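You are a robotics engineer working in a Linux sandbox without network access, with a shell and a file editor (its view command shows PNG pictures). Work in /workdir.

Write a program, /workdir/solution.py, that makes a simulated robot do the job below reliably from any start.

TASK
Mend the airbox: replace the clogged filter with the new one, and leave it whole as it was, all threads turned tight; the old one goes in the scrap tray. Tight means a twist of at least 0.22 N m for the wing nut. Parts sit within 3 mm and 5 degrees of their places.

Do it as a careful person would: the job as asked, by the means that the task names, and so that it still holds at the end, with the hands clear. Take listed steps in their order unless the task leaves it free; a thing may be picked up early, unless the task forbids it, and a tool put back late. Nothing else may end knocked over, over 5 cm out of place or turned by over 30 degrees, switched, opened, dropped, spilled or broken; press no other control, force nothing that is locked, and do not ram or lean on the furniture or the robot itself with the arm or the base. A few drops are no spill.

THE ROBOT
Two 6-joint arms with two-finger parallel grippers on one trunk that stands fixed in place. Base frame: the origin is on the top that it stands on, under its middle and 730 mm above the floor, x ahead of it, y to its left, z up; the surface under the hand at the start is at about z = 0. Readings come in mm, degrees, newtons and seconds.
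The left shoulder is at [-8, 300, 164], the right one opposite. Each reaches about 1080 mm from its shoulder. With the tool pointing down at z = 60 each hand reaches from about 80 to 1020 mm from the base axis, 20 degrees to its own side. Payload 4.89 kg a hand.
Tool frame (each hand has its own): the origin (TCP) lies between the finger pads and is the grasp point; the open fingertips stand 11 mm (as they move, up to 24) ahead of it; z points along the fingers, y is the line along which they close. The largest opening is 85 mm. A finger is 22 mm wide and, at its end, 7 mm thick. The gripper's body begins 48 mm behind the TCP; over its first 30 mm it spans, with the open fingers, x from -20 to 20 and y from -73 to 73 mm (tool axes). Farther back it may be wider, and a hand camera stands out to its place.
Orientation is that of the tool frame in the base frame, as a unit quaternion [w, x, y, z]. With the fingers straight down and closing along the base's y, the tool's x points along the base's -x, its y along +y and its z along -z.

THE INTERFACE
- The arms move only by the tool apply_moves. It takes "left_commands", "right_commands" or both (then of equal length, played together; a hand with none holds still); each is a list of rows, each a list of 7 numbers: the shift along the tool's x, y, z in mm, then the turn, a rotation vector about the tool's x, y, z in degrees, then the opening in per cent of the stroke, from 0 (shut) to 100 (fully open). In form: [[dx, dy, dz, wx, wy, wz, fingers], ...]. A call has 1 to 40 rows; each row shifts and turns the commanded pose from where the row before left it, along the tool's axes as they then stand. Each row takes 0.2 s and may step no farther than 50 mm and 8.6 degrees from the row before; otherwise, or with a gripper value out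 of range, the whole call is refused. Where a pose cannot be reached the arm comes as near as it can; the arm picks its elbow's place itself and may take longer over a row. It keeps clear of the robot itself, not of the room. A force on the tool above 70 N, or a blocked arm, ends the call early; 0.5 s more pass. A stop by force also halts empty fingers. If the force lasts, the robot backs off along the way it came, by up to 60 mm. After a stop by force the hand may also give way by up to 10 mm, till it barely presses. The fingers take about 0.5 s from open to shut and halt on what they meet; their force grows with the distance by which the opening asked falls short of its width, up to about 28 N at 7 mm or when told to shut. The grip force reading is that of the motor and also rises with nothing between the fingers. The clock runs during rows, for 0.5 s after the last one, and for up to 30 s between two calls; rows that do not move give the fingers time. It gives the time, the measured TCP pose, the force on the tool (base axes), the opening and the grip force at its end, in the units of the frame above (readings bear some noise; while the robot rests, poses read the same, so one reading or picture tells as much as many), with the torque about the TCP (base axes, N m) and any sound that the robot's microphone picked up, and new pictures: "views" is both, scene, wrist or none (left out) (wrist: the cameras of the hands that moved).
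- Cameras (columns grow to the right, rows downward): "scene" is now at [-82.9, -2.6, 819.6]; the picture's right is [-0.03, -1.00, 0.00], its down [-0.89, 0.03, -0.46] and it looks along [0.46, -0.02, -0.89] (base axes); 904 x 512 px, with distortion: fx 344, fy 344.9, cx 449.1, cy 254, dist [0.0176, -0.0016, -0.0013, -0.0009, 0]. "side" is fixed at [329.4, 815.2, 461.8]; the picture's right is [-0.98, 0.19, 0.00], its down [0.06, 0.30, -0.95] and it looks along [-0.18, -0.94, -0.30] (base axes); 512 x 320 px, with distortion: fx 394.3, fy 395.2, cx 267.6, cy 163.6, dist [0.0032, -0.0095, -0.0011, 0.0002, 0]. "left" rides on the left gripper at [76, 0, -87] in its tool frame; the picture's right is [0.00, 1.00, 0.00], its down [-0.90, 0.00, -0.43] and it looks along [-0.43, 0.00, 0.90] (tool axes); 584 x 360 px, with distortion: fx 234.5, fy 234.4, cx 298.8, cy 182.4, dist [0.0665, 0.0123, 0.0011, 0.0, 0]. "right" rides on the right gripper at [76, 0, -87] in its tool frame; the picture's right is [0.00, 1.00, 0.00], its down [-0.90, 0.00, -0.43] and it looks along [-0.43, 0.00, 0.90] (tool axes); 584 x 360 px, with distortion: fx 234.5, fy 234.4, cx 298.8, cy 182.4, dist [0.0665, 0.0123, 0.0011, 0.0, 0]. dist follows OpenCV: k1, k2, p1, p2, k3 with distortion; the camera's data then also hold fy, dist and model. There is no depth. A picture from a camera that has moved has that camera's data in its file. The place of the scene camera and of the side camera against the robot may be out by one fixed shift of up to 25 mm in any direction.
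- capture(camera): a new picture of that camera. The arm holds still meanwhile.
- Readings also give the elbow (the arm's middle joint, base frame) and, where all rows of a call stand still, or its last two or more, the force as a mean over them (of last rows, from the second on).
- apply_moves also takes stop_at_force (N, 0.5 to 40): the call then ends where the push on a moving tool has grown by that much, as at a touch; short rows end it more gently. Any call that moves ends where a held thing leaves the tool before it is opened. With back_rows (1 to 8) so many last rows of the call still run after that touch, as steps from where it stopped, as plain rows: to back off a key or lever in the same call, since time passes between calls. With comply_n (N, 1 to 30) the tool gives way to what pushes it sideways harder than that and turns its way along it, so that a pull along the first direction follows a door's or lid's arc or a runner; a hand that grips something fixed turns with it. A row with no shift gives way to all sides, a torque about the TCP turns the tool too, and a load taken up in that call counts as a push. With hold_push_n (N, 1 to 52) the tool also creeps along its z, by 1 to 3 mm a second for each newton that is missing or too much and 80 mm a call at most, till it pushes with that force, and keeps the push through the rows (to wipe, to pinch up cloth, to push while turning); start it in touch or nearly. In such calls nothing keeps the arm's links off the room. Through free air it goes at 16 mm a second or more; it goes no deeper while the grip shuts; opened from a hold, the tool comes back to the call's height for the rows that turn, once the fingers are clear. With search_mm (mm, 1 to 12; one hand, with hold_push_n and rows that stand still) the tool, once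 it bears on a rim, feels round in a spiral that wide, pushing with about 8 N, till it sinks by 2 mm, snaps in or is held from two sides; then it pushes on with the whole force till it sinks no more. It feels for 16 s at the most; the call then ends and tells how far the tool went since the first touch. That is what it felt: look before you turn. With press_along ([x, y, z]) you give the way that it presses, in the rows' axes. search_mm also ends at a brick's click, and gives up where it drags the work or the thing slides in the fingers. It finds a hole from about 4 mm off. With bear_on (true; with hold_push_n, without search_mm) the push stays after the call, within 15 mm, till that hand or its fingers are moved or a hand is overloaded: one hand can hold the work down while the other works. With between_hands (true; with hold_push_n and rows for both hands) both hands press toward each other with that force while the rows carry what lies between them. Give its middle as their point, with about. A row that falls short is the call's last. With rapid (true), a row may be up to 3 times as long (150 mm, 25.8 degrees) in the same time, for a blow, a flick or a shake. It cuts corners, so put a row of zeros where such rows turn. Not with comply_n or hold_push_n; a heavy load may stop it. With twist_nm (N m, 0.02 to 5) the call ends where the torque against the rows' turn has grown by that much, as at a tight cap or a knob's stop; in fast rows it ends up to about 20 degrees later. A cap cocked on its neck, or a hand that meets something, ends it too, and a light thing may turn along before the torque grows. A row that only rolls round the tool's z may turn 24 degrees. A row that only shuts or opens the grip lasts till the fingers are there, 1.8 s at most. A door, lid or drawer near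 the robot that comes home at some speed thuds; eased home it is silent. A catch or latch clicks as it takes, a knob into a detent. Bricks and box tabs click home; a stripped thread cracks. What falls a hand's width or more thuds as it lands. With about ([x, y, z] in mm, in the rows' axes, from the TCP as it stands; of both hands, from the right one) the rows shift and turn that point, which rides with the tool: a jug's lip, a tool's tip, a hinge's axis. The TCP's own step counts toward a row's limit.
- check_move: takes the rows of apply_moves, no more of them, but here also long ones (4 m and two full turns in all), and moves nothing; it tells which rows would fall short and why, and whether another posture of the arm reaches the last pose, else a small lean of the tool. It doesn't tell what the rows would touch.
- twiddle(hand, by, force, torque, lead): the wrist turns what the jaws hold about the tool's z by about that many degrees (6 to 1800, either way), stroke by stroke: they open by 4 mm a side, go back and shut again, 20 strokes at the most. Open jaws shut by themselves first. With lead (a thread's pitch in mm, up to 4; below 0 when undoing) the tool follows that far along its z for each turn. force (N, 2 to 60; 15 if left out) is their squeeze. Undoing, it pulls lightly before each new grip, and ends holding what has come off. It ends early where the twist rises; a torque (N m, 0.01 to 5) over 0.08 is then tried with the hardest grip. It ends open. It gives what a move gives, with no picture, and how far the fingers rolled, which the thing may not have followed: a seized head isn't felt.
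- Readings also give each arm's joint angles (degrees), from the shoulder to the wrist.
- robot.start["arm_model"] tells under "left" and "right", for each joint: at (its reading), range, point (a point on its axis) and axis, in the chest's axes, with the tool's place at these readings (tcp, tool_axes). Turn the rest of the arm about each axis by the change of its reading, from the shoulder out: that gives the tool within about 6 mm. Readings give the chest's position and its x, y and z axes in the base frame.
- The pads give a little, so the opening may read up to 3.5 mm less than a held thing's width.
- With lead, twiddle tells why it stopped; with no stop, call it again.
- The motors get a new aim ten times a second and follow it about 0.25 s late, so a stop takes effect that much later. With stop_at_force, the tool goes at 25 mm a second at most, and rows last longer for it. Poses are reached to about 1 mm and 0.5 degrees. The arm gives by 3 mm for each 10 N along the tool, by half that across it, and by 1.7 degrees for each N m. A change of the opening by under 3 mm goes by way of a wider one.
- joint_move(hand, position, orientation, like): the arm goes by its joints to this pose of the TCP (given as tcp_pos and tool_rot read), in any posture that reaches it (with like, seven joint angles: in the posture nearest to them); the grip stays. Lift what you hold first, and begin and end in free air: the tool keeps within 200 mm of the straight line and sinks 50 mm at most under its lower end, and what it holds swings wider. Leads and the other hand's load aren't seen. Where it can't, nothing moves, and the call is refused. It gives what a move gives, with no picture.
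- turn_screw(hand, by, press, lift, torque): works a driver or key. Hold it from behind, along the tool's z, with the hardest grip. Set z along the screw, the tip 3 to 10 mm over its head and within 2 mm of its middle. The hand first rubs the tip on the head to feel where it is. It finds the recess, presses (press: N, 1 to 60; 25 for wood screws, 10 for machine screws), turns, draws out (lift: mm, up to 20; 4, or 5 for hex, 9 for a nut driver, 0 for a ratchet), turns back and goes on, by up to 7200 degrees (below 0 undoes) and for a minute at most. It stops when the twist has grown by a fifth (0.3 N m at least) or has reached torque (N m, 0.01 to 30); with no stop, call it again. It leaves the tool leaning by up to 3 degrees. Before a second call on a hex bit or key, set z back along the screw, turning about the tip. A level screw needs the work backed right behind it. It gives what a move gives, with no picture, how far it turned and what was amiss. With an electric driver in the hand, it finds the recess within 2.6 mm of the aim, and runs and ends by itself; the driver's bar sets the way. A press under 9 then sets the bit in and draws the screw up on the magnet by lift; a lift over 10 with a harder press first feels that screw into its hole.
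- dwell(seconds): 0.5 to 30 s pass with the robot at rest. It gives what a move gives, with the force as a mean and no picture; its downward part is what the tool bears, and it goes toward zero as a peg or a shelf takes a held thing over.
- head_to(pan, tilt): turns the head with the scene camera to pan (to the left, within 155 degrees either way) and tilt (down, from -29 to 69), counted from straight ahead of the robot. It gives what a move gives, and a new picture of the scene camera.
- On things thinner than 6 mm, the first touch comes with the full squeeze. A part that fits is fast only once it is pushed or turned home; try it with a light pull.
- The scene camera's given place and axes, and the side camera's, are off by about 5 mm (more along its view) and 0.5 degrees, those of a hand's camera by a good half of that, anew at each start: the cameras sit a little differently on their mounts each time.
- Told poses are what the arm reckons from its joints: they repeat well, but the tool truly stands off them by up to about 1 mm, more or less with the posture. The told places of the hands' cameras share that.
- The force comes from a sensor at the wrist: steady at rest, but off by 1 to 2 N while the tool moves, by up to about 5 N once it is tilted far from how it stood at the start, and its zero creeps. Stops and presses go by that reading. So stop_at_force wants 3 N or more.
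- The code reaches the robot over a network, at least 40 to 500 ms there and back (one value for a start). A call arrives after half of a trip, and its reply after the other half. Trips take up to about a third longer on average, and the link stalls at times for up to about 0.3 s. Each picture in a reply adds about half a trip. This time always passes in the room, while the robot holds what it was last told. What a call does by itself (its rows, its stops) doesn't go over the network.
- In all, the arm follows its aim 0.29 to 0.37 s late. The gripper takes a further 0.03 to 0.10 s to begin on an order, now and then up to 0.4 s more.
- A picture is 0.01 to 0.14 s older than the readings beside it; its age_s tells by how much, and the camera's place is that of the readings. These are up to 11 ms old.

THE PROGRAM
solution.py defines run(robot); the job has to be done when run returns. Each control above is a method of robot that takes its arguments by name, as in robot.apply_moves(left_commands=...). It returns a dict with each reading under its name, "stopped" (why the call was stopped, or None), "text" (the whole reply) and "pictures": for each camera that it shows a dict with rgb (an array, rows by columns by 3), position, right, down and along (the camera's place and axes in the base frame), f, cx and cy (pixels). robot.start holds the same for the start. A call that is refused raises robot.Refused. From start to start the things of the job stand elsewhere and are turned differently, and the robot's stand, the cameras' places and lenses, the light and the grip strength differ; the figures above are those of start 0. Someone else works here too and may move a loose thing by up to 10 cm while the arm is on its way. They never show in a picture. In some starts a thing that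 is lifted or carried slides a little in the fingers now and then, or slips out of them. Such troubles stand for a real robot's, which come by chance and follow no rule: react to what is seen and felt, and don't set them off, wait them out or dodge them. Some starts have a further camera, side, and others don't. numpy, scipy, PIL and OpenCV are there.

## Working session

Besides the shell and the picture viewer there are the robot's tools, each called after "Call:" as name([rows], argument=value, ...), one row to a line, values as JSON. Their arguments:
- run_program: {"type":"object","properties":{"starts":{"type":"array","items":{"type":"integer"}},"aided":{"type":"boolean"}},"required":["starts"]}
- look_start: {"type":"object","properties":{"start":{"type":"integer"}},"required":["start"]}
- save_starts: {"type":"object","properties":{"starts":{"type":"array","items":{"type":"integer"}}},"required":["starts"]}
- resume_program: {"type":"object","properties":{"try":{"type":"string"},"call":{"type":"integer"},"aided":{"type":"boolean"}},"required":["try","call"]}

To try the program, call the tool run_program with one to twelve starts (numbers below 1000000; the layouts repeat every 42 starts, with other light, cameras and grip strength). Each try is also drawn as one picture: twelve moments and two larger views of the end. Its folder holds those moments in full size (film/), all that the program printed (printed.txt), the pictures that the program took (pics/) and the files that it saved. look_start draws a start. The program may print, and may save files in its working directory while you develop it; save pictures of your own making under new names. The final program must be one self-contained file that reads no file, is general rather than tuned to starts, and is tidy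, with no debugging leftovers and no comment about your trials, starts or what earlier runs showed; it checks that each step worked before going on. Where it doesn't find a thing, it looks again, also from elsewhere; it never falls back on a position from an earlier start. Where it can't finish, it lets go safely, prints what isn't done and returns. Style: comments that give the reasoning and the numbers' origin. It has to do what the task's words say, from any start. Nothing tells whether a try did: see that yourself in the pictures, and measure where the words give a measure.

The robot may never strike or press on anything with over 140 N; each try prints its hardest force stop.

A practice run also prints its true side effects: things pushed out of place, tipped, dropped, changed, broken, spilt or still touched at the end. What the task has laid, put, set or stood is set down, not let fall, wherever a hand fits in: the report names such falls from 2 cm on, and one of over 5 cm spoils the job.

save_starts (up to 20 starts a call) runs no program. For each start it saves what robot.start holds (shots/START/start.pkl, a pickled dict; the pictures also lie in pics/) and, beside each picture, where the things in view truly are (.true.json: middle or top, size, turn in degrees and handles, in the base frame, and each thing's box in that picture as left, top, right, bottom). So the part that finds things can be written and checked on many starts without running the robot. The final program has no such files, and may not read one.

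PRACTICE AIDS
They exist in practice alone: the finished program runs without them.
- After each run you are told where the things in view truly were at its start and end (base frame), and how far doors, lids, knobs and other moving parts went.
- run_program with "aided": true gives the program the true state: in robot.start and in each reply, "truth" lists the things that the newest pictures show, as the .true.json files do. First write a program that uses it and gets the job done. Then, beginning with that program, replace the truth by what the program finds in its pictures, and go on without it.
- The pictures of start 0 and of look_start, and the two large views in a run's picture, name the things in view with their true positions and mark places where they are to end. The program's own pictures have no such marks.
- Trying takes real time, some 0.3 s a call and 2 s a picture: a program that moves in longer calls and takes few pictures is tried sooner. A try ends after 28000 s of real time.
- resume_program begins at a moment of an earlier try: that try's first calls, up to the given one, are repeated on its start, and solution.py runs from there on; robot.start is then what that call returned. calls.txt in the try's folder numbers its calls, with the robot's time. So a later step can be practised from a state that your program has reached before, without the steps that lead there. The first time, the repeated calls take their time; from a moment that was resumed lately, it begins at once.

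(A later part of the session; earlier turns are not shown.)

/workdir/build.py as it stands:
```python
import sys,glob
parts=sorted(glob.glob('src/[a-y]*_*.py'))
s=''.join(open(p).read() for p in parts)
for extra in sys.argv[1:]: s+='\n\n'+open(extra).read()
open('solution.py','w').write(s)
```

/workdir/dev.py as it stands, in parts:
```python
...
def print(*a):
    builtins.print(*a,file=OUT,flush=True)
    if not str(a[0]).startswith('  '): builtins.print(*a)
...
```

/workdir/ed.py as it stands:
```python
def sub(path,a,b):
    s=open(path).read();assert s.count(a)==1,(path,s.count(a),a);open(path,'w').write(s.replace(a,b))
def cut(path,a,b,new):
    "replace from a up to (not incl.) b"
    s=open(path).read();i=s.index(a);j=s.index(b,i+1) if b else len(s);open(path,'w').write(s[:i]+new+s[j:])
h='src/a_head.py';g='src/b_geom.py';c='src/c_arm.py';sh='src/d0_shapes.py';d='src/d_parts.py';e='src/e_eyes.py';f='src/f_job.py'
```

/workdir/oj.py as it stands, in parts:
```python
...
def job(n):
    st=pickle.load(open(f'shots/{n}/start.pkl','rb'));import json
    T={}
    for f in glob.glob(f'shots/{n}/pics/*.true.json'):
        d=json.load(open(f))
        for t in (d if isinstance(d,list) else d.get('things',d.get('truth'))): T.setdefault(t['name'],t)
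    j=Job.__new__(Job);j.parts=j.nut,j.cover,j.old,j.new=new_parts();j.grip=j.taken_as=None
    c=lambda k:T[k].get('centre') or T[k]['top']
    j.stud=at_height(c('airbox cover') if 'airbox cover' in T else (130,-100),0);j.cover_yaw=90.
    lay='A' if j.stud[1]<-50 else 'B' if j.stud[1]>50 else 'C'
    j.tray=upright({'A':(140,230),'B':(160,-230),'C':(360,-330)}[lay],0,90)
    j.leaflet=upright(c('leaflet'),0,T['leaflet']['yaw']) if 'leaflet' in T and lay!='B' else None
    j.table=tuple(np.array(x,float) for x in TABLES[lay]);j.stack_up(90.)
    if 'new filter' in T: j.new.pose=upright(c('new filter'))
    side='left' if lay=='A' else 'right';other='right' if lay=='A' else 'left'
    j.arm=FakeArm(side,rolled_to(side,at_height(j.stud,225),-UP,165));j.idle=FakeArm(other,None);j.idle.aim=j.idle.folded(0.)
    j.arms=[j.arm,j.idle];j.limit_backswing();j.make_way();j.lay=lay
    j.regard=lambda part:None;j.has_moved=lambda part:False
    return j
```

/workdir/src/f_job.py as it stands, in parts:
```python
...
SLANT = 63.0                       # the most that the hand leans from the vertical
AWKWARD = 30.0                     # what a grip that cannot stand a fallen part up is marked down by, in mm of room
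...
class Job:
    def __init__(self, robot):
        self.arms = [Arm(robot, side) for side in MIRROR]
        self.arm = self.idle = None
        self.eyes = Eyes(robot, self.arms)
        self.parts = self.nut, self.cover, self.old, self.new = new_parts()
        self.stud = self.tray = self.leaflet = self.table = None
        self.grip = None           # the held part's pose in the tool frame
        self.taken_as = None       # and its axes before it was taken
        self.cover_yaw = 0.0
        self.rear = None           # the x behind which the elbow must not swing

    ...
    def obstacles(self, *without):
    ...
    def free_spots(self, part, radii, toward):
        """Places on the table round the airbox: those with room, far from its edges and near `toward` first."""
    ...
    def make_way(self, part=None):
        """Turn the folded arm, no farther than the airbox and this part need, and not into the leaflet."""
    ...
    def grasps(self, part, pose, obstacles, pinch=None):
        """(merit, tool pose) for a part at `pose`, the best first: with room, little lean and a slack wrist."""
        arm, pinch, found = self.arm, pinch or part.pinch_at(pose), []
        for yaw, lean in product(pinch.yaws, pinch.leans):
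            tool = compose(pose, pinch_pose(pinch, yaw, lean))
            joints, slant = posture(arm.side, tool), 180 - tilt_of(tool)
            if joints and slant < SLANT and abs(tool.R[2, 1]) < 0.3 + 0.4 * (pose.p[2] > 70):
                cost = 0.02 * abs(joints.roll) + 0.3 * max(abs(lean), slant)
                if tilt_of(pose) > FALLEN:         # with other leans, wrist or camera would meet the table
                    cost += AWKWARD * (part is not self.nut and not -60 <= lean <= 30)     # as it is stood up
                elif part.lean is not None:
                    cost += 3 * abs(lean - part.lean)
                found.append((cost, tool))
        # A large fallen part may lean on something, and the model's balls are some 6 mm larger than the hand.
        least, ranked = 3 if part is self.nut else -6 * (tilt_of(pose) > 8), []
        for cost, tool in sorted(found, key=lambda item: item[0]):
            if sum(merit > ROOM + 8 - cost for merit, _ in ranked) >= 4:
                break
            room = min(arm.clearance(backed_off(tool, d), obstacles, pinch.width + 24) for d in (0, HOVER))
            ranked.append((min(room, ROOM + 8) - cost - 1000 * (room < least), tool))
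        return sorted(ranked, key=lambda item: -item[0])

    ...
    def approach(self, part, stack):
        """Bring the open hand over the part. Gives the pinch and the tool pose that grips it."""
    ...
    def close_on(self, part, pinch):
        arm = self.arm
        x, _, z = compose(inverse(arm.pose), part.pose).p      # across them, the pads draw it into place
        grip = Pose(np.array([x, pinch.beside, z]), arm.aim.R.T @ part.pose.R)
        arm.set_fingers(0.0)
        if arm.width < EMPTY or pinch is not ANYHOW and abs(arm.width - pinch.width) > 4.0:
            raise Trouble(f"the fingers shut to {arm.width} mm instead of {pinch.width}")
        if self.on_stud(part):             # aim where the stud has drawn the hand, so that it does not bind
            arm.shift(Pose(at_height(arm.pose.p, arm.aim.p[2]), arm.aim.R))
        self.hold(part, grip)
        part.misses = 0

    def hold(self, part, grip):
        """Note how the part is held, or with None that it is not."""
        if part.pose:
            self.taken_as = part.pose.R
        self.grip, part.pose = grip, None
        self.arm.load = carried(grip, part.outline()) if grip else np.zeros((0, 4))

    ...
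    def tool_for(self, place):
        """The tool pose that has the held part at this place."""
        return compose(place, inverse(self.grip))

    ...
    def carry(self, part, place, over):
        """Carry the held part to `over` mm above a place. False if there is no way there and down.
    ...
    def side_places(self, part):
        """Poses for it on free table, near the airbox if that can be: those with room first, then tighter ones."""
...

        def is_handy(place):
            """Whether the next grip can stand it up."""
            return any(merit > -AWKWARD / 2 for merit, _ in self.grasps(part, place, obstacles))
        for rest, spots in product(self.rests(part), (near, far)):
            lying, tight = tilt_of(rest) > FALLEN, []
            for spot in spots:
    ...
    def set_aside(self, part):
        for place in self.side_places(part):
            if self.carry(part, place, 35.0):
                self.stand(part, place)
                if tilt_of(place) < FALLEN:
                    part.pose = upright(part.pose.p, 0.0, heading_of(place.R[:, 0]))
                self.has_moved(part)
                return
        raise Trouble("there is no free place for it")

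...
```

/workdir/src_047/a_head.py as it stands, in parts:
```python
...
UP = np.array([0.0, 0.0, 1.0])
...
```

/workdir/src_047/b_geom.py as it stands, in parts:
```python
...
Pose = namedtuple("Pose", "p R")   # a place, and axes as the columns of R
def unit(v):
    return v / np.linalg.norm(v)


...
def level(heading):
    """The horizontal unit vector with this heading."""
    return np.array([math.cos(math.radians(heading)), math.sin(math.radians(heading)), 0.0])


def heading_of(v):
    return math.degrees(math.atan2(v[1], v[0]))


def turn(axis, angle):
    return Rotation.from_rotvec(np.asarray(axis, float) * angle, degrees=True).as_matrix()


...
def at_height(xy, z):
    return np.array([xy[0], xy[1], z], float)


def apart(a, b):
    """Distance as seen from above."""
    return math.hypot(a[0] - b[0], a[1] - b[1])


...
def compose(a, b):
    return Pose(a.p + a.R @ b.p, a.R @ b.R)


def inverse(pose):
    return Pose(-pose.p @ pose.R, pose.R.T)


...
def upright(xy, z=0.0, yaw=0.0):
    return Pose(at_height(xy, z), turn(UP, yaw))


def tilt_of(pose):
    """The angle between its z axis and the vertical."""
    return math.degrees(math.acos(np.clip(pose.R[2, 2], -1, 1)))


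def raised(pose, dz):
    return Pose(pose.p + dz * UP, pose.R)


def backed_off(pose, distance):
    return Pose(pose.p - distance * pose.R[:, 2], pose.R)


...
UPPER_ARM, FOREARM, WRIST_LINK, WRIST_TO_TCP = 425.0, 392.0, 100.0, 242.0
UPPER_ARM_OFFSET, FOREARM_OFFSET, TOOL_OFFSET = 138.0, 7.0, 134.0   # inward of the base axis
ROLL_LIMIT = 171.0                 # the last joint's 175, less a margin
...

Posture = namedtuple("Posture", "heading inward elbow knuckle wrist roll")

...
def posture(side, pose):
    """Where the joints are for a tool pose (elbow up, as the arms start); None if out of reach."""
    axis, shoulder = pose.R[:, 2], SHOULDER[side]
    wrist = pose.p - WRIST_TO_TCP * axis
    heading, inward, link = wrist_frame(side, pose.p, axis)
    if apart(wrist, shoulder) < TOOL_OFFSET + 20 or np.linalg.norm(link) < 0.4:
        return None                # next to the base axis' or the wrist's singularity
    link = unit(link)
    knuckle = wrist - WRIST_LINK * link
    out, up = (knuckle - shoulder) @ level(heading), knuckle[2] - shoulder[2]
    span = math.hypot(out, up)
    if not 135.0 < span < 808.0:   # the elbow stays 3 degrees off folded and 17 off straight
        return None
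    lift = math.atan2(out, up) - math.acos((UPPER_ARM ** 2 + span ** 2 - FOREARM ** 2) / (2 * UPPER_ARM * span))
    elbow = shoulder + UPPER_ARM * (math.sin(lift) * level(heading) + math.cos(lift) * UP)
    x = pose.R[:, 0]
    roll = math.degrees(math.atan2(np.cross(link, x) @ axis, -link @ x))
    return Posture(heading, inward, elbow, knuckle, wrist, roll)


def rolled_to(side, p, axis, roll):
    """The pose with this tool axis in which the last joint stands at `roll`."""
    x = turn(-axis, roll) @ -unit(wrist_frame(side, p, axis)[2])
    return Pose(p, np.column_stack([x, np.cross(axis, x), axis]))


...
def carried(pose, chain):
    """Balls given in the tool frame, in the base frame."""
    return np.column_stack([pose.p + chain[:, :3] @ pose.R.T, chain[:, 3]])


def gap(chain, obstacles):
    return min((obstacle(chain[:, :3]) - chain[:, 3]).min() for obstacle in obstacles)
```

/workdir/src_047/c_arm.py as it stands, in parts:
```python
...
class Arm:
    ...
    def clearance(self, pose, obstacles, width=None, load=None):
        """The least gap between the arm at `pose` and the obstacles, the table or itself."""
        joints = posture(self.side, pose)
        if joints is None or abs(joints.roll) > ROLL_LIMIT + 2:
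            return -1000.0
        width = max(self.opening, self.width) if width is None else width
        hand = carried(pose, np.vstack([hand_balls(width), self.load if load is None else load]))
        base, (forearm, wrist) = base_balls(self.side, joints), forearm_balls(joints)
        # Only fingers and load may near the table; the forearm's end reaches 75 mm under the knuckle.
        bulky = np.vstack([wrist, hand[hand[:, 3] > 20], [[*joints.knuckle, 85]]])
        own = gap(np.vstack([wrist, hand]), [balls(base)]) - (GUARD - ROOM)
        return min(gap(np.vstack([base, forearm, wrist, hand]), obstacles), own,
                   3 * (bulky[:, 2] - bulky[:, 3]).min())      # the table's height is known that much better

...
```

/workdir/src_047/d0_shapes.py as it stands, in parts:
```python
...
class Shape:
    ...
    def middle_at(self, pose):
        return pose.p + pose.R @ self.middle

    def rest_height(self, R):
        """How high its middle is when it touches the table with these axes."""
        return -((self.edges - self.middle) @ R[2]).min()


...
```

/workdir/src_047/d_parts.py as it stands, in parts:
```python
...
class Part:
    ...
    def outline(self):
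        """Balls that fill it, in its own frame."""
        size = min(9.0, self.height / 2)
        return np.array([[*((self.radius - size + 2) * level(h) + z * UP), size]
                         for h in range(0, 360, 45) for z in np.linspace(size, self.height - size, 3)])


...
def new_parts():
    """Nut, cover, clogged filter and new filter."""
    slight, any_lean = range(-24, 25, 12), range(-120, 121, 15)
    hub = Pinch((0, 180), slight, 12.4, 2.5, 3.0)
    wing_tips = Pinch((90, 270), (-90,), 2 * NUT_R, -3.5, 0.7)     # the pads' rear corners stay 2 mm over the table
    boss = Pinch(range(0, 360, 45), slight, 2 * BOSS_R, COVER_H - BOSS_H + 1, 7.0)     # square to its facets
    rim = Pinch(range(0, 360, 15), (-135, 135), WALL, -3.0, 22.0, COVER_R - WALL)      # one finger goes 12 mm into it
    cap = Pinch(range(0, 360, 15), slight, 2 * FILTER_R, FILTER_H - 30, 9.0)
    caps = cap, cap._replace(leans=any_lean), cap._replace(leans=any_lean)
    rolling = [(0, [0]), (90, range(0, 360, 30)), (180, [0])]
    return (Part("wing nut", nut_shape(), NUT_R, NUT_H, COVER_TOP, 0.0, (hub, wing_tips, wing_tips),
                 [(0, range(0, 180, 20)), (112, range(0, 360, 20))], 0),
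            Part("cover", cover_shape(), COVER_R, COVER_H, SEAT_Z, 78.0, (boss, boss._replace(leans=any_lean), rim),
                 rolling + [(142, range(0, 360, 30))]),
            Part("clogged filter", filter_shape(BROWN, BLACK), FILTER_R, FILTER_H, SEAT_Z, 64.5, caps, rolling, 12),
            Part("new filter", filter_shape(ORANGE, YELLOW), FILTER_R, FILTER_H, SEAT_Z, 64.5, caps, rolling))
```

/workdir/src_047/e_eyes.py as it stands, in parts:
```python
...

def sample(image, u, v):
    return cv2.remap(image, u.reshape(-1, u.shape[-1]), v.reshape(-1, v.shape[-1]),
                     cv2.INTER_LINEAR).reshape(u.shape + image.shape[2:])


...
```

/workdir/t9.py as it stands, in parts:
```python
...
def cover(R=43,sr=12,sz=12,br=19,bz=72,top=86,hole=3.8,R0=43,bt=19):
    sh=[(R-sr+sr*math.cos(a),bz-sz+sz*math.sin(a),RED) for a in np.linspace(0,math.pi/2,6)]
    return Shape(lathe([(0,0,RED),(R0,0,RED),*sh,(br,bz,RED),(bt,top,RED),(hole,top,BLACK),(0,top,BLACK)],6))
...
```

```bash
cd /workdir && python3 - <<'EOF'
from ed import *
sub(e,"def sample(image, u, v):\n","def sample(image, u, v):\n    if not u.size:\n        return np.zeros(u.shape + image.shape[2:])\n")
sub(d,"boss._replace(leans=any_lean)","boss._replace(leans=range(-90, 91, 15))")
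sub(f,"abs(arm.width - pinch.width) > 4.0:\n","abs(arm.width - pinch.width) > 5.5:     # pads give 3.5, facets 2\n")
# always a posture
sub(g,'"heading inward elbow knuckle wrist roll")','"heading inward elbow knuckle wrist roll sound")')
sub(g,'''(elbow up, as the arms start); None if out of reach."""''','''(elbow up, as the arms start), and whether the arm can be so."""''')
cut(g,"    if apart(wrist, shoulder) < TOOL_OFFSET + 20","    elbow = shoulder +",'''    regular = apart(wrist, shoulder) > TOOL_OFFSET + 20 and np.linalg.norm(link) > 0.4     # off both singularities
    link = unit(link)
    knuckle = wrist - WRIST_LINK * link
    out, up = (knuckle - shoulder) @ level(heading), knuckle[2] - shoulder[2]
    span = min(max(math.hypot(out, up), 135.0), 808.0)     # the elbow stays 3 degrees off folded and 17 off straight
    lift = math.atan2(out, up) - math.acos((UPPER_ARM ** 2 + span ** 2 - FOREARM ** 2) / (2 * UPPER_ARM * span))
''')
sub(g,"    return Posture(heading, inward, elbow, knuckle, wrist, roll)","    return Posture(heading, inward, elbow, knuckle, wrist, roll, regular and span == math.hypot(out, up))")
sub(c,"        if joints is None or abs(joints.roll) > ROLL_LIMIT + 2:","        if not joints.sound or abs(joints.roll) > ROLL_LIMIT + 2:")
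sub(f,"            if joints and slant < SLANT","            if joints.sound and slant < SLANT")
# never lay it twice on the same spot
sub(f,"        self.cover_yaw = 0.0\n","        self.laid_at = []          # where fallen parts were laid down for a better grip\n        self.cover_yaw = 0.0\n")
sub(f,'''        def is_handy(place):
            """Whether the next grip can stand it up."""
            return any(merit > -AWKWARD / 2 for merit, _ in self.grasps(part, place, obstacles))
''','''        def is_handy(place):
            """Whether the next grip can stand it up. No place is tried twice."""
            return (all(apart(part.shape.middle_at(place), spot) > 45 for spot in self.laid_at)
                    and any(merit > -AWKWARD / 2 for merit, _ in self.grasps(part, place, obstacles)))
''')
sub(f,'''                    part.pose = upright(part.pose.p, 0.0, heading_of(place.R[:, 0]))
''','''                    part.pose = upright(part.pose.p, 0.0, heading_of(place.R[:, 0]))
                else:
                    self.laid_at.append(part.shape.middle_at(place))
''')
sub('oj.py',"j.grip=j.taken_as=None","j.grip=j.taken_as=None;j.laid_at=[]")
EOF
grep -n "posture(" src/*.py | cut -c1-170; cat > t58.py <<'EOF'
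from oj import *
import sys
# lying cover / filter: take, set aside until it stands (planning only)
rng=np.random.default_rng(int(sys.argv[1]))
for n in [int(a) for a in sys.argv[2:]]:
    for name in ('new','cover'):
        res=[];t0=time.time()
        while len(res)<6:
            j=job(n);part=getattr(j,name)
            j.nut.pose=upright(j.free_spots(j.nut,range(170,311,20),j.stud)[-1]);j.old.pose=upright(j.tray.p,4)
            if name=='new': j.cover.pose=None;j.cover.pose=upright(j.free_spots(j.cover,range(170,311,20),j.stud)[0])
            else: j.new.pose=upright(j.stud,78)
            part.pose=None
            xy=j.stud+rng.uniform(100,260)*level(rng.uniform(0,360))
            R=turn(UP,rng.uniform(0,360))@turn(level(0),rng.choice([90,90,142,180] if name=='cover' else [90,90,90,180]))
            pose=Pose(at_height(xy,part.shape.rest_height(R))-R@part.shape.middle,R)
            ob=j.obstacles()
            if gap(carried(pose,part.outline()),[ob[0],*ob[3:]])<-2 or xy[0]<j.table[0][0]+30: continue
            part.pose=pose;part.misses=1;j.arm.aim=rolled_to(j.arm.side,at_height(j.stud,260),-UP,0)
            s=''
            for k in range(8):
                try:
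                    j.make_way(part);pinch,tool=j.approach(part,[])
                except Trouble: s+='X';break
                j.arm.aim=tool;j.hold(part,compose(inverse(tool),part.pose));j.arm.w=pinch.width;j.arm.opening=0;j.arm.aim=raised(tool,30)
                pl=next((p for p in j.side_places(part) if j.carry(part,p,35.)),None)
                if pl is None: s+='N';break
                j.arm.aim=backed_off(j.tool_for(pl),55);j.hold(part,None);part.pose=pl;j.arm.w=85
                if tilt_of(pl)<40: s+='S';break
                j.laid_at.append(part.shape.middle_at(pl));s+='l'
            res.append(s)
        print(n,name,res,f'{time.time()-t0:.0f}s',flush=True)
EOF
OMP_NUM_THREADS=1 timeout 570 python3 t58.py 1 9 21 18 27 > /tmp/a.txt & OMP_NUM_THREADS=1 timeout 570 python3 t58.py 2 3 17 41 1 10 > /tmp/b.txt; wait; cat /tmp/a.txt /tmp/b.txt
```

```text
src/b_geom.py:152:def posture(side, pose):
src/c_arm.py:133:        joints = posture(self.side, pose)
src/c_arm.py:140:        joints = posture(self.side, pose)
src/c_arm.py:189:        rolls = posture(self.side, first).roll, posture(self.side, last).roll
src/e_eyes.py:279:        links = [MAST] + [base_balls(each.side, posture(each.side, each.aim)) for each in self.arms]
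src/f_job.py:103:        heading = posture(self.idle.side, self.idle.aim).heading
src/f_job.py:123:        chain = base_balls(side, posture(side, Pose(at_height(self.tray.p, 130), leant)))
src/f_job.py:133:        start = posture(idle.side, idle.aim).heading
src/f_job.py:267:            joints, slant = posture(arm.side, tool), 180 - tilt_of(tool)
src/f_job.py:380:                turning = abs(posture(self.arm.side, tools[0]).roll - self.arm.roll)
src/f_job.py:552:        roll = wrap(posture(arm.side, compose(nut.pose, pinch)).roll + 80, 180) - 80
9 new ['N', 'lS', 'S', 'S', 'X', 'S'] 54s
9 cover ['lS', 'lS', 'S', 'lS', 'lS', 'X'] 8s
21 new ['lS', 'N', 'lS', 'S', 'lS', 'N'] 75s
21 cover ['lS', 'lS', 'lS', 'S', 'N', 'X'] 66s
18 new ['lS', 'X', 'lS', 'N', 'lS', 'N'] 128s
18 cover ['lS', 'S', 'lS', 'lS', 'lS', 'lS'] 49s
27 new ['S', 'N', 'lS', 'lS', 'lS', 'S'] 75s
27 cover ['lS', 'lS', 'lS', 'lS', 'lS', 'lS'] 35s
3 new ['S', 'S', 'S', 'S', 'lS', 'lS'] 13s
3 cover ['S', 'lS', 'lS', 'lS', 'S', 'lS'] 14s
17 new ['S', 'lS', 'S', 'S', 'lS', 'lS'] 9s
17 cover ['lS', 'lS', 'lS', 'lS', 'lS', 'S'] 5s
41 new ['lS', 'lS', 'S', 'N', 'lS', 'S'] 36s
41 cover ['lS', 'lS', 'X', 'lS', 'lS', 'lS'] 28s
1 new ['lS', 'lS', 'N', 'S', 'N', 'N'] 302s
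1 cover ['lS', 'S', 'S', 'lS', 'lS', 'X'] 11s
10 new ['N', 'S', 'lS', 'lS', 'N', 'S'] 81s
10 cover ['lS', 'lS', 'lS', 'lS', 'N', 'lS'] 47s
```

```bash
cd /workdir && sed -e "s/if pl is None: s+='N';break/if pl is None: g=inverse(j.grip);s+=f'N(t{tilt_of(pose):.0f} at {pose.p[:2].round()} toolz {g.R[:,2].round(2)} p{g.p[2]:.0f} places {len(list(islice(j.side_places(part),5)))})';break/" -e "s/for name in ('new','cover')/for name in ('new',)/" -e "s/len(res)<6/len(res)<8/" t58.py > t59.py; OMP_NUM_THREADS=1 timeout 570 python3 t59.py 1 9 21 27 > /tmp/a.txt & OMP_NUM_THREADS=1 timeout 570 python3 t59.py 2 10 41 1 > /tmp/b.txt; wait; cat /tmp/a.txt /tmp/b.txt
```

```text
9 new ['N(t180 at [ -28. -151.] toolz [ 0.  -0.3  1. ] p8 places 0)', 'lS', 'S', 'S', 'X', 'S', 'lS', 'S'] 101s
21 new ['N(t180 at [  36. -311.] toolz [ 0.2 -0.1  1. ] p8 places 0)', 'S', 'X', 'lS', 'N(t180 at [  7. -86.] toolz [-0.2 -0.1  1. ] p8 places 0)', 'lS', 'S', 'lS'] 155s
27 new ['N(t180 at [ -19. -142.] toolz [ 0.2 -0.1  1. ] p8 places 0)', 'lS', 'N(t180 at [ 142. -241.] toolz [-0.4 -0.8  0.5] p36 places 5)', 'S', 'S', 'S', 'lS', 'lS'] 143s
10 new ['lS', 'S', 'lS', 'N(t180 at [  18. -224.] toolz [-0.  0.  1.] p10 places 0)', 'S', 'N(t180 at [ 271. -215.] toolz [0. 0. 1.] p10 places 0)', 'lS', 'lS'] 152s
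41 new ['lS', 'S', 'lS', 'S', 'S', 'lS', 'S', 'N(t180 at [161.  20.] toolz [-0.  0.  1.] p10 places 0)'] 65s
1 new ['N(t180 at [  45. -251.] toolz [0.2 0.2 1. ] p8 places 0)', 'lS', 'lS', 'N(t180 at [247. -98.] toolz [-0.2  0.1  1. ] p8 places 0)', 'N(t180 at [  42. -208.] toolz [-0.  0.  1.] p10 places 0)', 'lS', 'X', 'lS'] 183s
```

```bash
cd /workdir && python3 - <<'EOF'
from ed import *
sub(d,"    caps = cap, cap._replace(leans=any_lean), cap._replace(leans=any_lean)\n","    caps = cap, cap._replace(leans=any_lean), cap._replace(leans=[lean for lean in any_lean if abs(lean) >= 45])\n")
EOF
OMP_NUM_THREADS=1 timeout 400 python3 t59.py 1 9 21 27 > /tmp/a.txt & OMP_NUM_THREADS=1 timeout 400 python3 t59.py 2 10 41 1 > /tmp/b.txt; wait; cat /tmp/a.txt /tmp/b.txt; python3 build.py dev.py
```

```text
9 new ['lS', 'lS', 'S', 'S', 'X', 'S', 'lS', 'S'] 25s
21 new ['lS', 'S', 'X', 'lS', 'lS', 'lS', 'S', 'lS'] 38s
27 new ['lS', 'lS', 'N(t180 at [ 142. -241.] toolz [-0.4 -0.8  0.5] p36 places 5)', 'S', 'S', 'S', 'lS', 'lS'] 85s
10 new ['lS', 'S', 'lS', 'lS', 'S', 'lS', 'lS', 'lS'] 36s
41 new ['lS', 'S', 'lS', 'S', 'S', 'lS', 'S', 'lS'] 23s
1 new ['lS', 'lS', 'lS', 'lS', 'lS', 'lS', 'X', 'lS'] 30s
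```

Call:
run_program(starts=[16,81,102,105,106,107,108,109,110,111,112,121], aided=true)

```text
start 16: the program ran to its end; ended at 802 s after 393 calls; force stops 0; side effects: none; picture: runs/049_start16/film.png
truly, at the start (base frame, mm): new filter middle [80.0, -276.0, 33.0], turned 92.0 degrees; airbox cover middle [130.0, -100.0, 121.0], turned -90.0 degrees; wing nut middle [130.0, -100.0, 174.0], turned -90.0 degrees; scrap tray top [140.0, 230.0, 4.0], turned -90.0 degrees; leaflet middle [475.0, -191.0, 133.0], turned -98.0 degrees
truly, at the end (base frame, mm): airbox cover middle [131.0, -101.0, 121.0], turned -90.0 degrees; wing nut middle [130.0, -100.0, 173.0], turned -93.0 degrees; scrap tray top [140.0, 230.0, 4.0], turned -90.0 degrees; leaflet middle [475.0, -191.0, 133.0], turned -98.0 degrees; scrap tray middle [140.0, 230.0, 15.0], turned -90.0 degrees
new filter: it slipped out of the fingers
cover: it slipped out of the fingers
wing nut: it slipped out of the fingers
The airbox is mended.

start 81: the program ran to its end; ended at 738 s after 383 calls; force stops 0; side effects: none; picture: runs/049_start81/film.png
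truly, at the start (base frame, mm): new filter middle [242.0, 292.0, 33.0], turned -179.0 degrees; airbox cover middle [170.0, 100.0, 121.0], turned 90.0 degrees; wing nut middle [170.0, 100.0, 174.0], turned 90.0 degrees; scrap tray top [160.0, -230.0, 4.0], turned 90.0 degrees
truly, at the end (base frame, mm): new filter middle [170.0, 99.0, 111.0], turned -178.0 degrees; airbox cover middle [170.0, 101.0, 121.0], turned 87.0 degrees; wing nut middle [170.0, 100.0, 173.0], turned 35.0 degrees; clogged filter middle [162.0, -229.0, 37.0], turned 2.0 degrees; scrap tray top [160.0, -230.0, 4.0], turned 90.0 degrees; leaflet middle [-176.0, 98.0, 133.0], turned 84.0 degrees; scrap tray middle [160.0, -230.0, 15.0], turned 90.0 degrees
clogged filter: it slipped out of the fingers
clogged filter: it is no longer there
cover: it slipped out of the fingers
The airbox is mended.

start 102: the program ran to its end; ended at 610 s after 323 calls; force stops 0; side effects: none; picture: runs/049_start102/film.png
truly, at the start (base frame, mm): new filter middle [237.0, -342.0, 33.0], turned 132.0 degrees; airbox cover middle [130.0, -100.0, 121.0], turned -90.0 degrees; wing nut middle [130.0, -100.0, 174.0], turned -90.0 degrees; scrap tray top [140.0, 230.0, 4.0], turned -90.0 degrees; leaflet middle [340.0, 12.0, 133.0], turned -92.0 degrees
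truly, at the end (base frame, mm): new filter middle [130.0, -99.0, 111.0], turned 134.0 degrees; airbox cover middle [130.0, -100.0, 121.0], turned -90.0 degrees; wing nut middle [130.0, -100.0, 173.0], turned -89.0 degrees; clogged filter middle [143.0, 229.0, 37.0], turned 119.0 degrees; scrap tray top [140.0, 230.0, 4.0], turned -90.0 degrees; leaflet middle [340.0, 12.0, 133.0], turned -92.0 degrees; scrap tray middle [140.0, 230.0, 15.0], turned -90.0 degrees
new filter: it is no longer there
The airbox is mended.

start 105: the program ran to its end; ended at 771 s after 361 calls; force stops 0; side effects: none; picture: runs/049_start105/film.png
truly, at the start (base frame, mm): new filter middle [83.0, -275.0, 33.0], turned -83.0 degrees; airbox cover middle [130.0, -100.0, 121.0], turned -90.0 degrees; wing nut middle [130.0, -100.0, 174.0], turned -90.0 degrees; scrap tray top [140.0, 230.0, 4.0], turned -90.0 degrees; leaflet middle [358.0, -2.0, 133.0], turned -85.0 degrees
truly, at the end (base frame, mm): new filter middle [130.0, -99.0, 111.0], turned -96.0 degrees; airbox cover middle [130.0, -100.0, 121.0], turned -97.0 degrees; wing nut middle [130.0, -100.0, 173.0], turned -104.0 degrees; clogged filter middle [143.0, 229.0, 37.0], turned 119.0 degrees; scrap tray top [140.0, 230.0, 4.0], turned -90.0 degrees; leaflet middle [358.0, -2.0, 133.0], turned -85.0 degrees; scrap tray middle [140.0, 230.0, 15.0], turned -90.0 degrees
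cover: it slipped out of the fingers
new filter: it slipped out of the fingers
The airbox is mended.

start 106: the program ran to its end; ended at 746 s after 323 calls; force stops 0; side effects: none; picture: runs/049_start106/film.png
truly, at the start (base frame, mm): new filter middle [41.0, -256.0, 33.0], turned -84.0 degrees; airbox cover middle [130.0, -100.0, 121.0], turned -90.0 degrees; wing nut middle [130.0, -100.0, 174.0], turned -90.0 degrees; scrap tray top [140.0, 230.0, 4.0], turned -90.0 degrees; leaflet middle [408.0, -7.0, 133.0], turned -86.0 degrees
truly, at the end (base frame, mm): new filter middle [130.0, -99.0, 111.0], turned -84.0 degrees; airbox cover middle [130.0, -101.0, 121.0], turned -90.0 degrees; wing nut middle [130.0, -100.0, 173.0], turned -94.0 degrees; clogged filter middle [136.0, 232.0, 37.0], turned 119.0 degrees; scrap tray top [140.0, 230.0, 4.0], turned -90.0 degrees; leaflet middle [408.0, -7.0, 133.0], turned -86.0 degrees; scrap tray middle [140.0, 230.0, 15.0], turned -90.0 degrees
The airbox is mended.

start 107: the program ran to its end; ended at 582 s after 311 calls; force stops 0; side effects: none; picture: runs/049_start107/film.png
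truly, at the start (base frame, mm): new filter middle [51.0, 213.0, 33.0], turned -18.0 degrees; airbox cover middle [170.0, 100.0, 121.0], turned 90.0 degrees; wing nut middle [170.0, 100.0, 174.0], turned 90.0 degrees; scrap tray top [160.0, -230.0, 4.0], turned 90.0 degrees
truly, at the end (base frame, mm): new filter middle [170.0, 100.0, 111.0], turned -16.0 degrees; airbox cover middle [169.0, 100.0, 121.0], turned 90.0 degrees; wing nut middle [170.0, 100.0, 173.0], turned 36.0 degrees; clogged filter middle [162.0, -228.0, 37.0], turned -60.0 degrees; scrap tray top [160.0, -230.0, 4.0], turned 90.0 degrees; leaflet middle [-175.0, 80.0, 133.0], turned 90.0 degrees; scrap tray middle [160.0, -230.0, 15.0], turned 90.0 degrees
The airbox is mended.

start 108: the program ran to its end; ended at 554 s after 312 calls; force stops 0; side effects: none; picture: runs/049_start108/film.png
truly, at the start (base frame, mm): new filter middle [154.0, -231.0, 33.0], turned 147.0 degrees; airbox cover middle [130.0, -100.0, 121.0], turned -90.0 degrees; wing nut middle [130.0, -100.0, 174.0], turned -90.0 degrees; scrap tray top [140.0, 230.0, 4.0], turned -90.0 degrees; leaflet middle [469.0, -99.0, 133.0], turned -104.0 degrees
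truly, at the end (base frame, mm): new filter middle [130.0, -100.0, 111.0], turned 147.0 degrees; airbox cover middle [130.0, -100.0, 121.0], turned -90.0 degrees; wing nut middle [130.0, -100.0, 173.0], turned 82.0 degrees; clogged filter middle [141.0, 233.0, 37.0], turned 118.0 degrees; scrap tray top [140.0, 230.0, 4.0], turned -90.0 degrees; leaflet middle [469.0, -99.0, 133.0], turned -104.0 degrees; scrap tray middle [140.0, 230.0, 15.0], turned -90.0 degrees
The airbox is mended.

start 109: the program ran to its end; ended at 566 s after 319 calls; force stops 0; side effects: none; picture: runs/049_start109/film.png
truly, at the start (base frame, mm): new filter middle [31.0, -170.0, 33.0], turned 84.0 degrees; airbox cover middle [130.0, -100.0, 121.0], turned -90.0 degrees; wing nut middle [130.0, -100.0, 174.0], turned -90.0 degrees; scrap tray top [140.0, 230.0, 4.0], turned -90.0 degrees; leaflet middle [391.0, -16.0, 133.0], turned -98.0 degrees
truly, at the end (base frame, mm): new filter middle [130.0, -100.0, 111.0], turned 85.0 degrees; airbox cover middle [130.0, -100.0, 121.0], turned -90.0 degrees; wing nut middle [130.0, -100.0, 173.0], turned -102.0 degrees; clogged filter middle [141.0, 228.0, 37.0], turned 30.0 degrees; scrap tray top [140.0, 230.0, 4.0], turned -90.0 degrees; leaflet middle [391.0, -16.0, 133.0], turned -98.0 degrees; scrap tray middle [140.0, 230.0, 15.0], turned -90.0 degrees
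The airbox is mended.

start 110: the program ran to its end; ended at 556 s after 304 calls; force stops 0; side effects: none; picture: runs/049_start110/film.png
truly, at the start (base frame, mm): new filter middle [-3.0, -190.0, 33.0], turned 6.0 degrees; airbox cover middle [130.0, -100.0, 121.0], turned -90.0 degrees; wing nut middle [130.0, -100.0, 174.0], turned -90.0 degrees; scrap tray top [140.0, 230.0, 4.0], turned -90.0 degrees; leaflet middle [386.0, -190.0, 133.0], turned -104.0 degrees
truly, at the end (base frame, mm): new filter middle [130.0, -101.0, 111.0], turned 31.0 degrees; airbox cover middle [130.0, -101.0, 121.0], turned -90.0 degrees; wing nut middle [130.0, -100.0, 173.0], turned 89.0 degrees; clogged filter middle [142.0, 229.0, 37.0], turned 31.0 degrees; scrap tray top [140.0, 230.0, 4.0], turned -90.0 degrees; leaflet middle [386.0, -190.0, 133.0], turned -104.0 degrees; scrap tray middle [140.0, 230.0, 15.0], turned -90.0 degrees
The airbox is mended.

start 111: the program ran to its end; ended at 1994 s after 1040 calls; force stops 0; side effects: none; picture: runs/049_start111/film.png
truly, at the start (base frame, mm): new filter middle [132.0, -289.0, 33.0], turned 101.0 degrees; airbox cover middle [130.0, -100.0, 121.0], turned -90.0 degrees; wing nut middle [130.0, -100.0, 174.0], turned -90.0 degrees; scrap tray top [140.0, 230.0, 4.0], turned -90.0 degrees; leaflet middle [375.0, 20.0, 133.0], turned -100.0 degrees
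truly, at the end (base frame, mm): new filter middle [130.0, -99.0, 111.0], turned -36.0 degrees; airbox cover middle [349.0, -286.0, 43.0], turned -30.0 degrees; wing nut middle [246.0, 99.0, 10.0], turned 180.0 degrees; clogged filter middle [146.0, 230.0, 37.0], turned 56.0 degrees; scrap tray top [140.0, 230.0, 4.0], turned -90.0 degrees; leaflet middle [375.0, 20.0, 133.0], turned -100.0 degrees; scrap tray middle [140.0, 230.0, 15.0], turned -90.0 degrees
new filter: it is not on its seat
new filter: it is not on its seat
new filter: it is not on its seat
new filter: it is not on its seat
new filter: it is not on its seat
new filter: it is not on its seat
new filter: it does not go down on its seat
new filter: it is not on its seat
new filter: it does not go down on its seat
new filter: it is not on its seat
new filter: it is not on its seat
new filter: it is not on its seat
new filter: it is not on its seat
new filter: it does not go down on its seat
new filter: it is not on its seat
new filter: it is not on its seat
new filter: it does not go down on its seat
new filter: it is not on its seat
new filter: it is not on its seat
new filter: it is not on its seat
Stopped: the new filter could not be handled. Not done: fit the new filter; fit the cover; screw the wing nut on tight

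start 112: the program ran to its end; ended at 598 s after 329 calls; force stops 0; side effects: none; picture: runs/049_start112/film.png
truly, at the start (base frame, mm): new filter middle [149.0, 219.0, 33.0], turned 15.0 degrees; airbox cover middle [170.0, 100.0, 121.0], turned 90.0 degrees; wing nut middle [170.0, 100.0, 174.0], turned 90.0 degrees; scrap tray top [160.0, -230.0, 4.0], turned 90.0 degrees
truly, at the end (base frame, mm): new filter middle [170.0, 101.0, 111.0], turned 10.0 degrees; airbox cover middle [170.0, 100.0, 121.0], turned 90.0 degrees; wing nut middle [170.0, 100.0, 173.0], turned 37.0 degrees; clogged filter middle [160.0, -227.0, 37.0], turned -64.0 degrees; scrap tray top [160.0, -230.0, 4.0], turned 90.0 degrees; leaflet middle [-190.0, 73.0, 133.0], turned 92.0 degrees; scrap tray middle [160.0, -230.0, 15.0], turned 90.0 degrees
wing nut: it slipped out of the fingers
The airbox is mended.

start 121: the program ran to its end; ended at 586 s after 318 calls; force stops 0; side effects: none; picture: runs/049_start121/film.png
truly, at the start (base frame, mm): new filter middle [506.0, -3.0, 33.0], turned 179.0 degrees; airbox cover middle [370.0, 0.0, 121.0], turned 90.0 degrees; wing nut middle [370.0, 0.0, 174.0], turned 90.0 degrees; scrap tray top [360.0, -330.0, 4.0], turned 90.0 degrees; scrap tray middle [360.0, -330.0, 15.0], turned 90.0 degrees; leaflet middle [173.0, 71.0, 133.0], turned 90.0 degrees
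truly, at the end (base frame, mm): new filter middle [371.0, 0.0, 111.0], turned 179.0 degrees; airbox cover middle [370.0, 0.0, 121.0], turned 90.0 degrees; wing nut middle [370.0, 0.0, 173.0], turned 10.0 degrees; clogged filter middle [357.0, -327.0, 37.0], turned -120.0 degrees; scrap tray top [360.0, -330.0, 4.0], turned 90.0 degrees; leaflet middle [173.0, 71.0, 133.0], turned 90.0 degrees; scrap tray middle [360.0, -330.0, 15.0], turned 90.0 degrees
The airbox is mended.
```

```bash
cd /workdir; grep -B14 -A6 -m1 "not on its seat" runs/049_start111/out.txt | cut -c1-200; grep -B1 "not on its seat" runs/049_start111/out.txt | head -0; grep "find_again new filter . True" runs/049_start111/out.txt | cut -c1-140; tail -qn1 runs/049_*/out.txt; grep -h "find_again .* True" runs/049_*/out.txt | cut -c1-120 | head -50
```

```text
   356.1 #20 find_again new filter . False -> (0.58, [ 132.8 -289.6    0. ]/y0/t0) 
   359.9 #20 close_on new filter P56.0/36.0 -> None @[ 132.5 -289.6   56.2]/y90/t180 w54.3 r-17 F[-0.5 -0.4  2. ] T-0.02
   362.3 #20 lift new filter -> None @[ 132.7 -289.4   95.6]/y90/t180 w54.3 r-17 F[-1.1 -0.2 -0.1] T-0.02
   362.3 #21 in_hand new filter . [-0.3  0.  55.9]/y90/t180 -> (0.88, [-2.3  0.  60.5]/y90/t180) 
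   362.3 #21 take new filter -> None @[ 132.7 -289.4   95.6]/y90/t180 w54.3 r-17 F[-1.1 -0.2 -0.1] T-0.02
   364.9 #22 in_hand new filter . [-2.3  0.  60.5]/y90/t180 -> (0.87, [-2.5  0.  60.8]/y90/t180) 
   368.9 #22 carry new filter [ 130.  -100.2   78. ]/y0/t0 113.00 -> True @[131.3 -97.1 251.7]/y90/t180 w54.3 r-23 F[-0.8 -0.7 -0.6] T-0.01
   373.5 #23 in_hand new filter . [-2.5  0.  60.8]/y90/t180 -> (0.95, [-2.2  0.  60.8]/y90/t180) 
   stop 384.1 [130.1 -98.5 161.1]/y90/t180 stopped in row 2 (left hand): the force on the tool changed by as much as was asked; the c []
   384.1 #24 in_hand new filter . [-2.2  0.  60.8]/y90/t180 -> (0.90, [-2.   0.  60.6]/y90/t180) 
   stop 390.0 [130.4 -99.1 134.1]/y90/t179 stopped in row 15 (left hand): the force on the tool changed by as much as was asked; the  []
   390.0 #25 in_hand new filter . [-2.   0.  60.6]/y90/t180 -> (0.70, [-3.4  0.  60.8]/y90/t180) 
   394.5 #26 find_again new filter . True -> (1.05, [ 129.8 -101.3   72.9]/y0/t0) 
   394.5 #26 fit new filter -> RAISED @[130.4 -98.2 189.7]/y90/t179 w76.4 r-23 F[-0.3 -0.6 -0.1] T-0.01
new filter: it is not on its seat
   400.4 #26 let_go new filter -> [ 129.8 -101.3   72.9]/y0/t0 @[130.5 -98.9 244.2]/y90/t179 w85.1 r-23 F[-0.2 -0.3 -0.2] T-0.01
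   412.5 #28 find_fallen new filter . . [ 130.  -100.2  194.7] [ 130.  -100.2   78. ]/y0/t0 -> (1.63, [130.2 -98.7  80.3]/y2/t0) 
   423.8 #30 find_fallen new filter . . [ 130.  -100.2  194.7] [130.2 -98.7  80.3]/y2/t0 -> (1.40, [129.6 -98.5  78.1]/y-4/t1) 
   423.8 #30 look_closely new filter [130.2 -98.7  80.3]/y2/t0 -> True @[130.6 -99.  201.6]/y22/t180 w85.1 r-90 F[-0.2 -0.5  1. ] T-0.02
   423.8 #30 search new filter [ 129.8 -101.3   72.9]/y0/t0 -> None @[130.6 -99.  201.6]/y22/t180 w85.1 r-90 F[-0.2 -0.5  1. ] T-0.02
   423.8 #30 make_way new filter -> None @[130.6 -99.  201.6]/y22/t180 w85.1 r-90 F[-0.2 -0.5  1. ] T-0.02
   394.5 #26 find_again new filter . True -> (1.05, [ 129.8 -101.3   72.9]/y0/t0) 
   482.1 #35 find_again new filter . True -> (1.04, [ 130.7 -101.8   73.4]/y0/t0) 
   560.7 #44 find_again new filter . True -> (1.02, [ 131.1 -102.3   73.4]/y0/t0) 
   644.4 #53 find_again new filter . True -> (1.05, [ 131.  -101.9   73.2]/y0/t0) 
   732.3 #62 find_again new filter . True -> (1.03, [ 130.5 -101.8   73.3]/y0/t0) 
   812.2 #71 find_again new filter . True -> (1.01, [ 130.9 -101.3   73.5]/y0/t0) 
   988.7 #97 find_again new filter . True -> (1.00, [ 130.5 -101.8   73.4]/y-30/t0) 
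   1155.0 #121 find_again new filter . True -> (0.95, [ 130.  -101.7   72.9]/y-60/t0) 
   1234.8 #130 find_again new filter . True -> (1.07, [ 130.2 -101.5   73.5]/y-60/t0) 
   1319.5 #139 find_again new filter . True -> (1.03, [ 130.8 -101.2   73.4]/y-60/t0) 
   1408.3 #148 find_again new filter . True -> (1.07, [ 130.7 -101.5   72.8]/y-60/t0) 
   1570.7 #172 find_again new filter . True -> (0.91, [ 130.3 -101.7   73.3]/y-90/t0) 
   1646.6 #181 find_again new filter . True -> (1.07, [ 130.7 -103.    73.6]/y-90/t0) 
   1823.7 #207 find_again new filter . True -> (0.96, [ 129.9 -102.2   73.7]/y-120/t0) 
   1907.8 #216 find_again new filter . True -> (1.03, [ 130.1 -102.2   73.3]/y-120/t0) 
   1988.0 #225 find_again new filter . True -> (0.99, [ 130.9 -101.5   73.7]/y-120/t0) 
   offsets {'left': array([ 0.4,  0.5, -0.3]), 'right': array([0., 0., 0.])} stud [ 130.  -100.   194.5]
   offsets {'left': array([ 1.7, -1.8, -0.7]), 'right': array([0., 0., 0.])} stud [130.2 -99.8 194.3]
   offsets {'left': array([-0.1,  4.2, -3.2]), 'right': array([0., 0., 0.])} stud [ 129.8 -100.1  194.4]
   offsets {'left': array([0., 0., 0.]), 'right': array([1.7, 2.4, 1.2])} stud [170.1 100.  194.1]
   offsets {'left': array([-4.5,  1.9,  4.2]), 'right': array([0., 0., 0.])} stud [130.  -99.8 194.7]
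   offsets {'left': array([-0. ,  0.5,  0.4]), 'right': array([0., 0., 0.])} stud [130.2 -99.5 194. ]
   offsets {'left': array([-0.5,  1.3,  2.6]), 'right': array([0., 0., 0.])} stud [130.5 -99.9 194.4]
   offsets {'left': array([-3.1,  2.9,  2.2]), 'right': array([0., 0., 0.])} stud [ 130.  -100.2  194.7]
   offsets {'left': array([0., 0., 0.]), 'right': array([-0.9,  1.3,  0.1])} stud [170.3 100.3 194.4]
   offsets {'left': array([0., 0., 0.]), 'right': array([-4.3,  1.4,  2.5])} stud [369.8  -0.2 193.9]
   offsets {'left': array([ 0. , -0.2, -1.3]), 'right': array([0., 0., 0.])} stud [ 130.3 -100.1  194.2]
   offsets {'left': array([0., 0., 0.]), 'right': array([-2.5,  2.3,  2.6])} stud [170.1 100.2 193.8]
   407.1 #31 find_again new filter . True -> (1.15, [130.7 -99.4  77.6]/y0/t0) 
   453.2 #38 find_again cover . True -> (1.40, [130.5 -99.5  78.4]/y90/t0) 
   508.3 #35 find_again new filter . True -> (1.08, [130.3 -98.9  77.5]/y0/t0) 
   557.6 #41 find_again cover . True -> (1.19, [130.5 -99.8  77.7]/y90/t0) 
   474.7 #26 find_again new filter . True -> (1.13, [129.1 -98.9  76.6]/y0/t0) 
   537.9 #33 find_again cover . True -> (1.35, [129.2 -99.8  78.2]/y90/t0) 
   364.2 #24 find_again new filter . True -> (0.94, [170.8 101.   76.1]/y0/t0) 
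   414.8 #31 find_again cover . True -> (1.09, [170.2 100.5  76.4]/y90/t0) 
   356.6 #25 find_again new filter . True -> (1.11, [ 130.2 -100.1   77.3]/y0/t0) 
   394.9 #32 find_again cover . True -> (1.30, [129.7 -99.6  77.5]/y90/t0) 
   359.6 #24 find_again new filter . True -> (1.05, [129.7 -99.7  77.8]/y0/t0) 
   405.3 #31 find_again cover . True -> (1.20, [130.1 -99.1  77.5]/y90/t0) 
   353.8 #26 find_again new filter . True -> (1.10, [ 131.3 -100.9   77.7]/y30/t0) 
   397.1 #33 find_again cover . True -> (1.21, [ 130.5 -101.    77.5]/y90/t0) 
   394.5 #26 find_again new filter . True -> (1.05, [ 129.8 -101.3   72.9]/y0/t0) 
   482.1 #35 find_again new filter . True -> (1.04, [ 130.7 -101.8   73.4]/y0/t0) 
   560.7 #44 find_again new filter . True -> (1.02, [ 131.1 -102.3   73.4]/y0/t0) 
   644.4 #53 find_again new filter . True -> (1.05, [ 131.  -101.9   73.2]/y0/t0) 
   732.3 #62 find_again new filter . True -> (1.03, [ 130.5 -101.8   73.3]/y0/t0) 
   812.2 #71 find_again new filter . True -> (1.01, [ 130.9 -101.3   73.5]/y0/t0) 
   988.7 #97 find_again new filter . True -> (1.00, [ 130.5 -101.8   73.4]/y-30/t0) 
   1155.0 #121 find_again new filter . True -> (0.95, [ 130.  -101.7   72.9]/y-60/t0) 
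   1234.8 #130 find_again new filter . True -> (1.07, [ 130.2 -101.5   73.5]/y-60/t0) 
   1319.5 #139 find_again new filter . True -> (1.03, [ 130.8 -101.2   73.4]/y-60/t0) 
   1408.3 #148 find_again new filter . True -> (1.07, [ 130.7 -101.5   72.8]/y-60/t0) 
   1570.7 #172 find_again new filter . True -> (0.91, [ 130.3 -101.7   73.3]/y-90/t0) 
   1646.6 #181 find_again new filter . True -> (1.07, [ 130.7 -103.    73.6]/y-90/t0) 
   1823.7 #207 find_again new filter . True -> (0.96, [ 129.9 -102.2   73.7]/y-120/t0) 
   1907.8 #216 find_again new filter . True -> (1.03, [ 130.1 -102.2   73.3]/y-120/t0) 
   1988.0 #225 find_again new filter . True -> (0.99, [ 130.9 -101.5   73.7]/y-120/t0) 
   402.8 #31 find_again new filter . True -> (1.05, [170.5 101.2  76.8]/y0/t0) 
   445.9 #38 find_again cover . True -> (1.22, [170.4 100.4  77.8]/y90/t0) 
   367.9 #25 find_again new filter . True -> (1.06, [370.8  -0.6  77.6]/y0/t0) 
   413.7 #32 find_again cover . True -> (1.15, [370.1  -0.6  78. ]/y90/t0) 
   462.5 #32 find_again new filter . True -> (1.06, [ 130.6 -100.7   76.8]/y0/t0) 
   565.5 #47 find_again cover . True -> (1.21, [ 130.1 -100.4   77.8]/y90/t0) 
   461.3 #39 find_again new filter . True -> (1.04, [169.8  99.7  75.4]/y0/t0) 
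   569.1 #53 find_again cover . True -> (1.40, [169.7 101.2  77.4]/y90/t0) 
```

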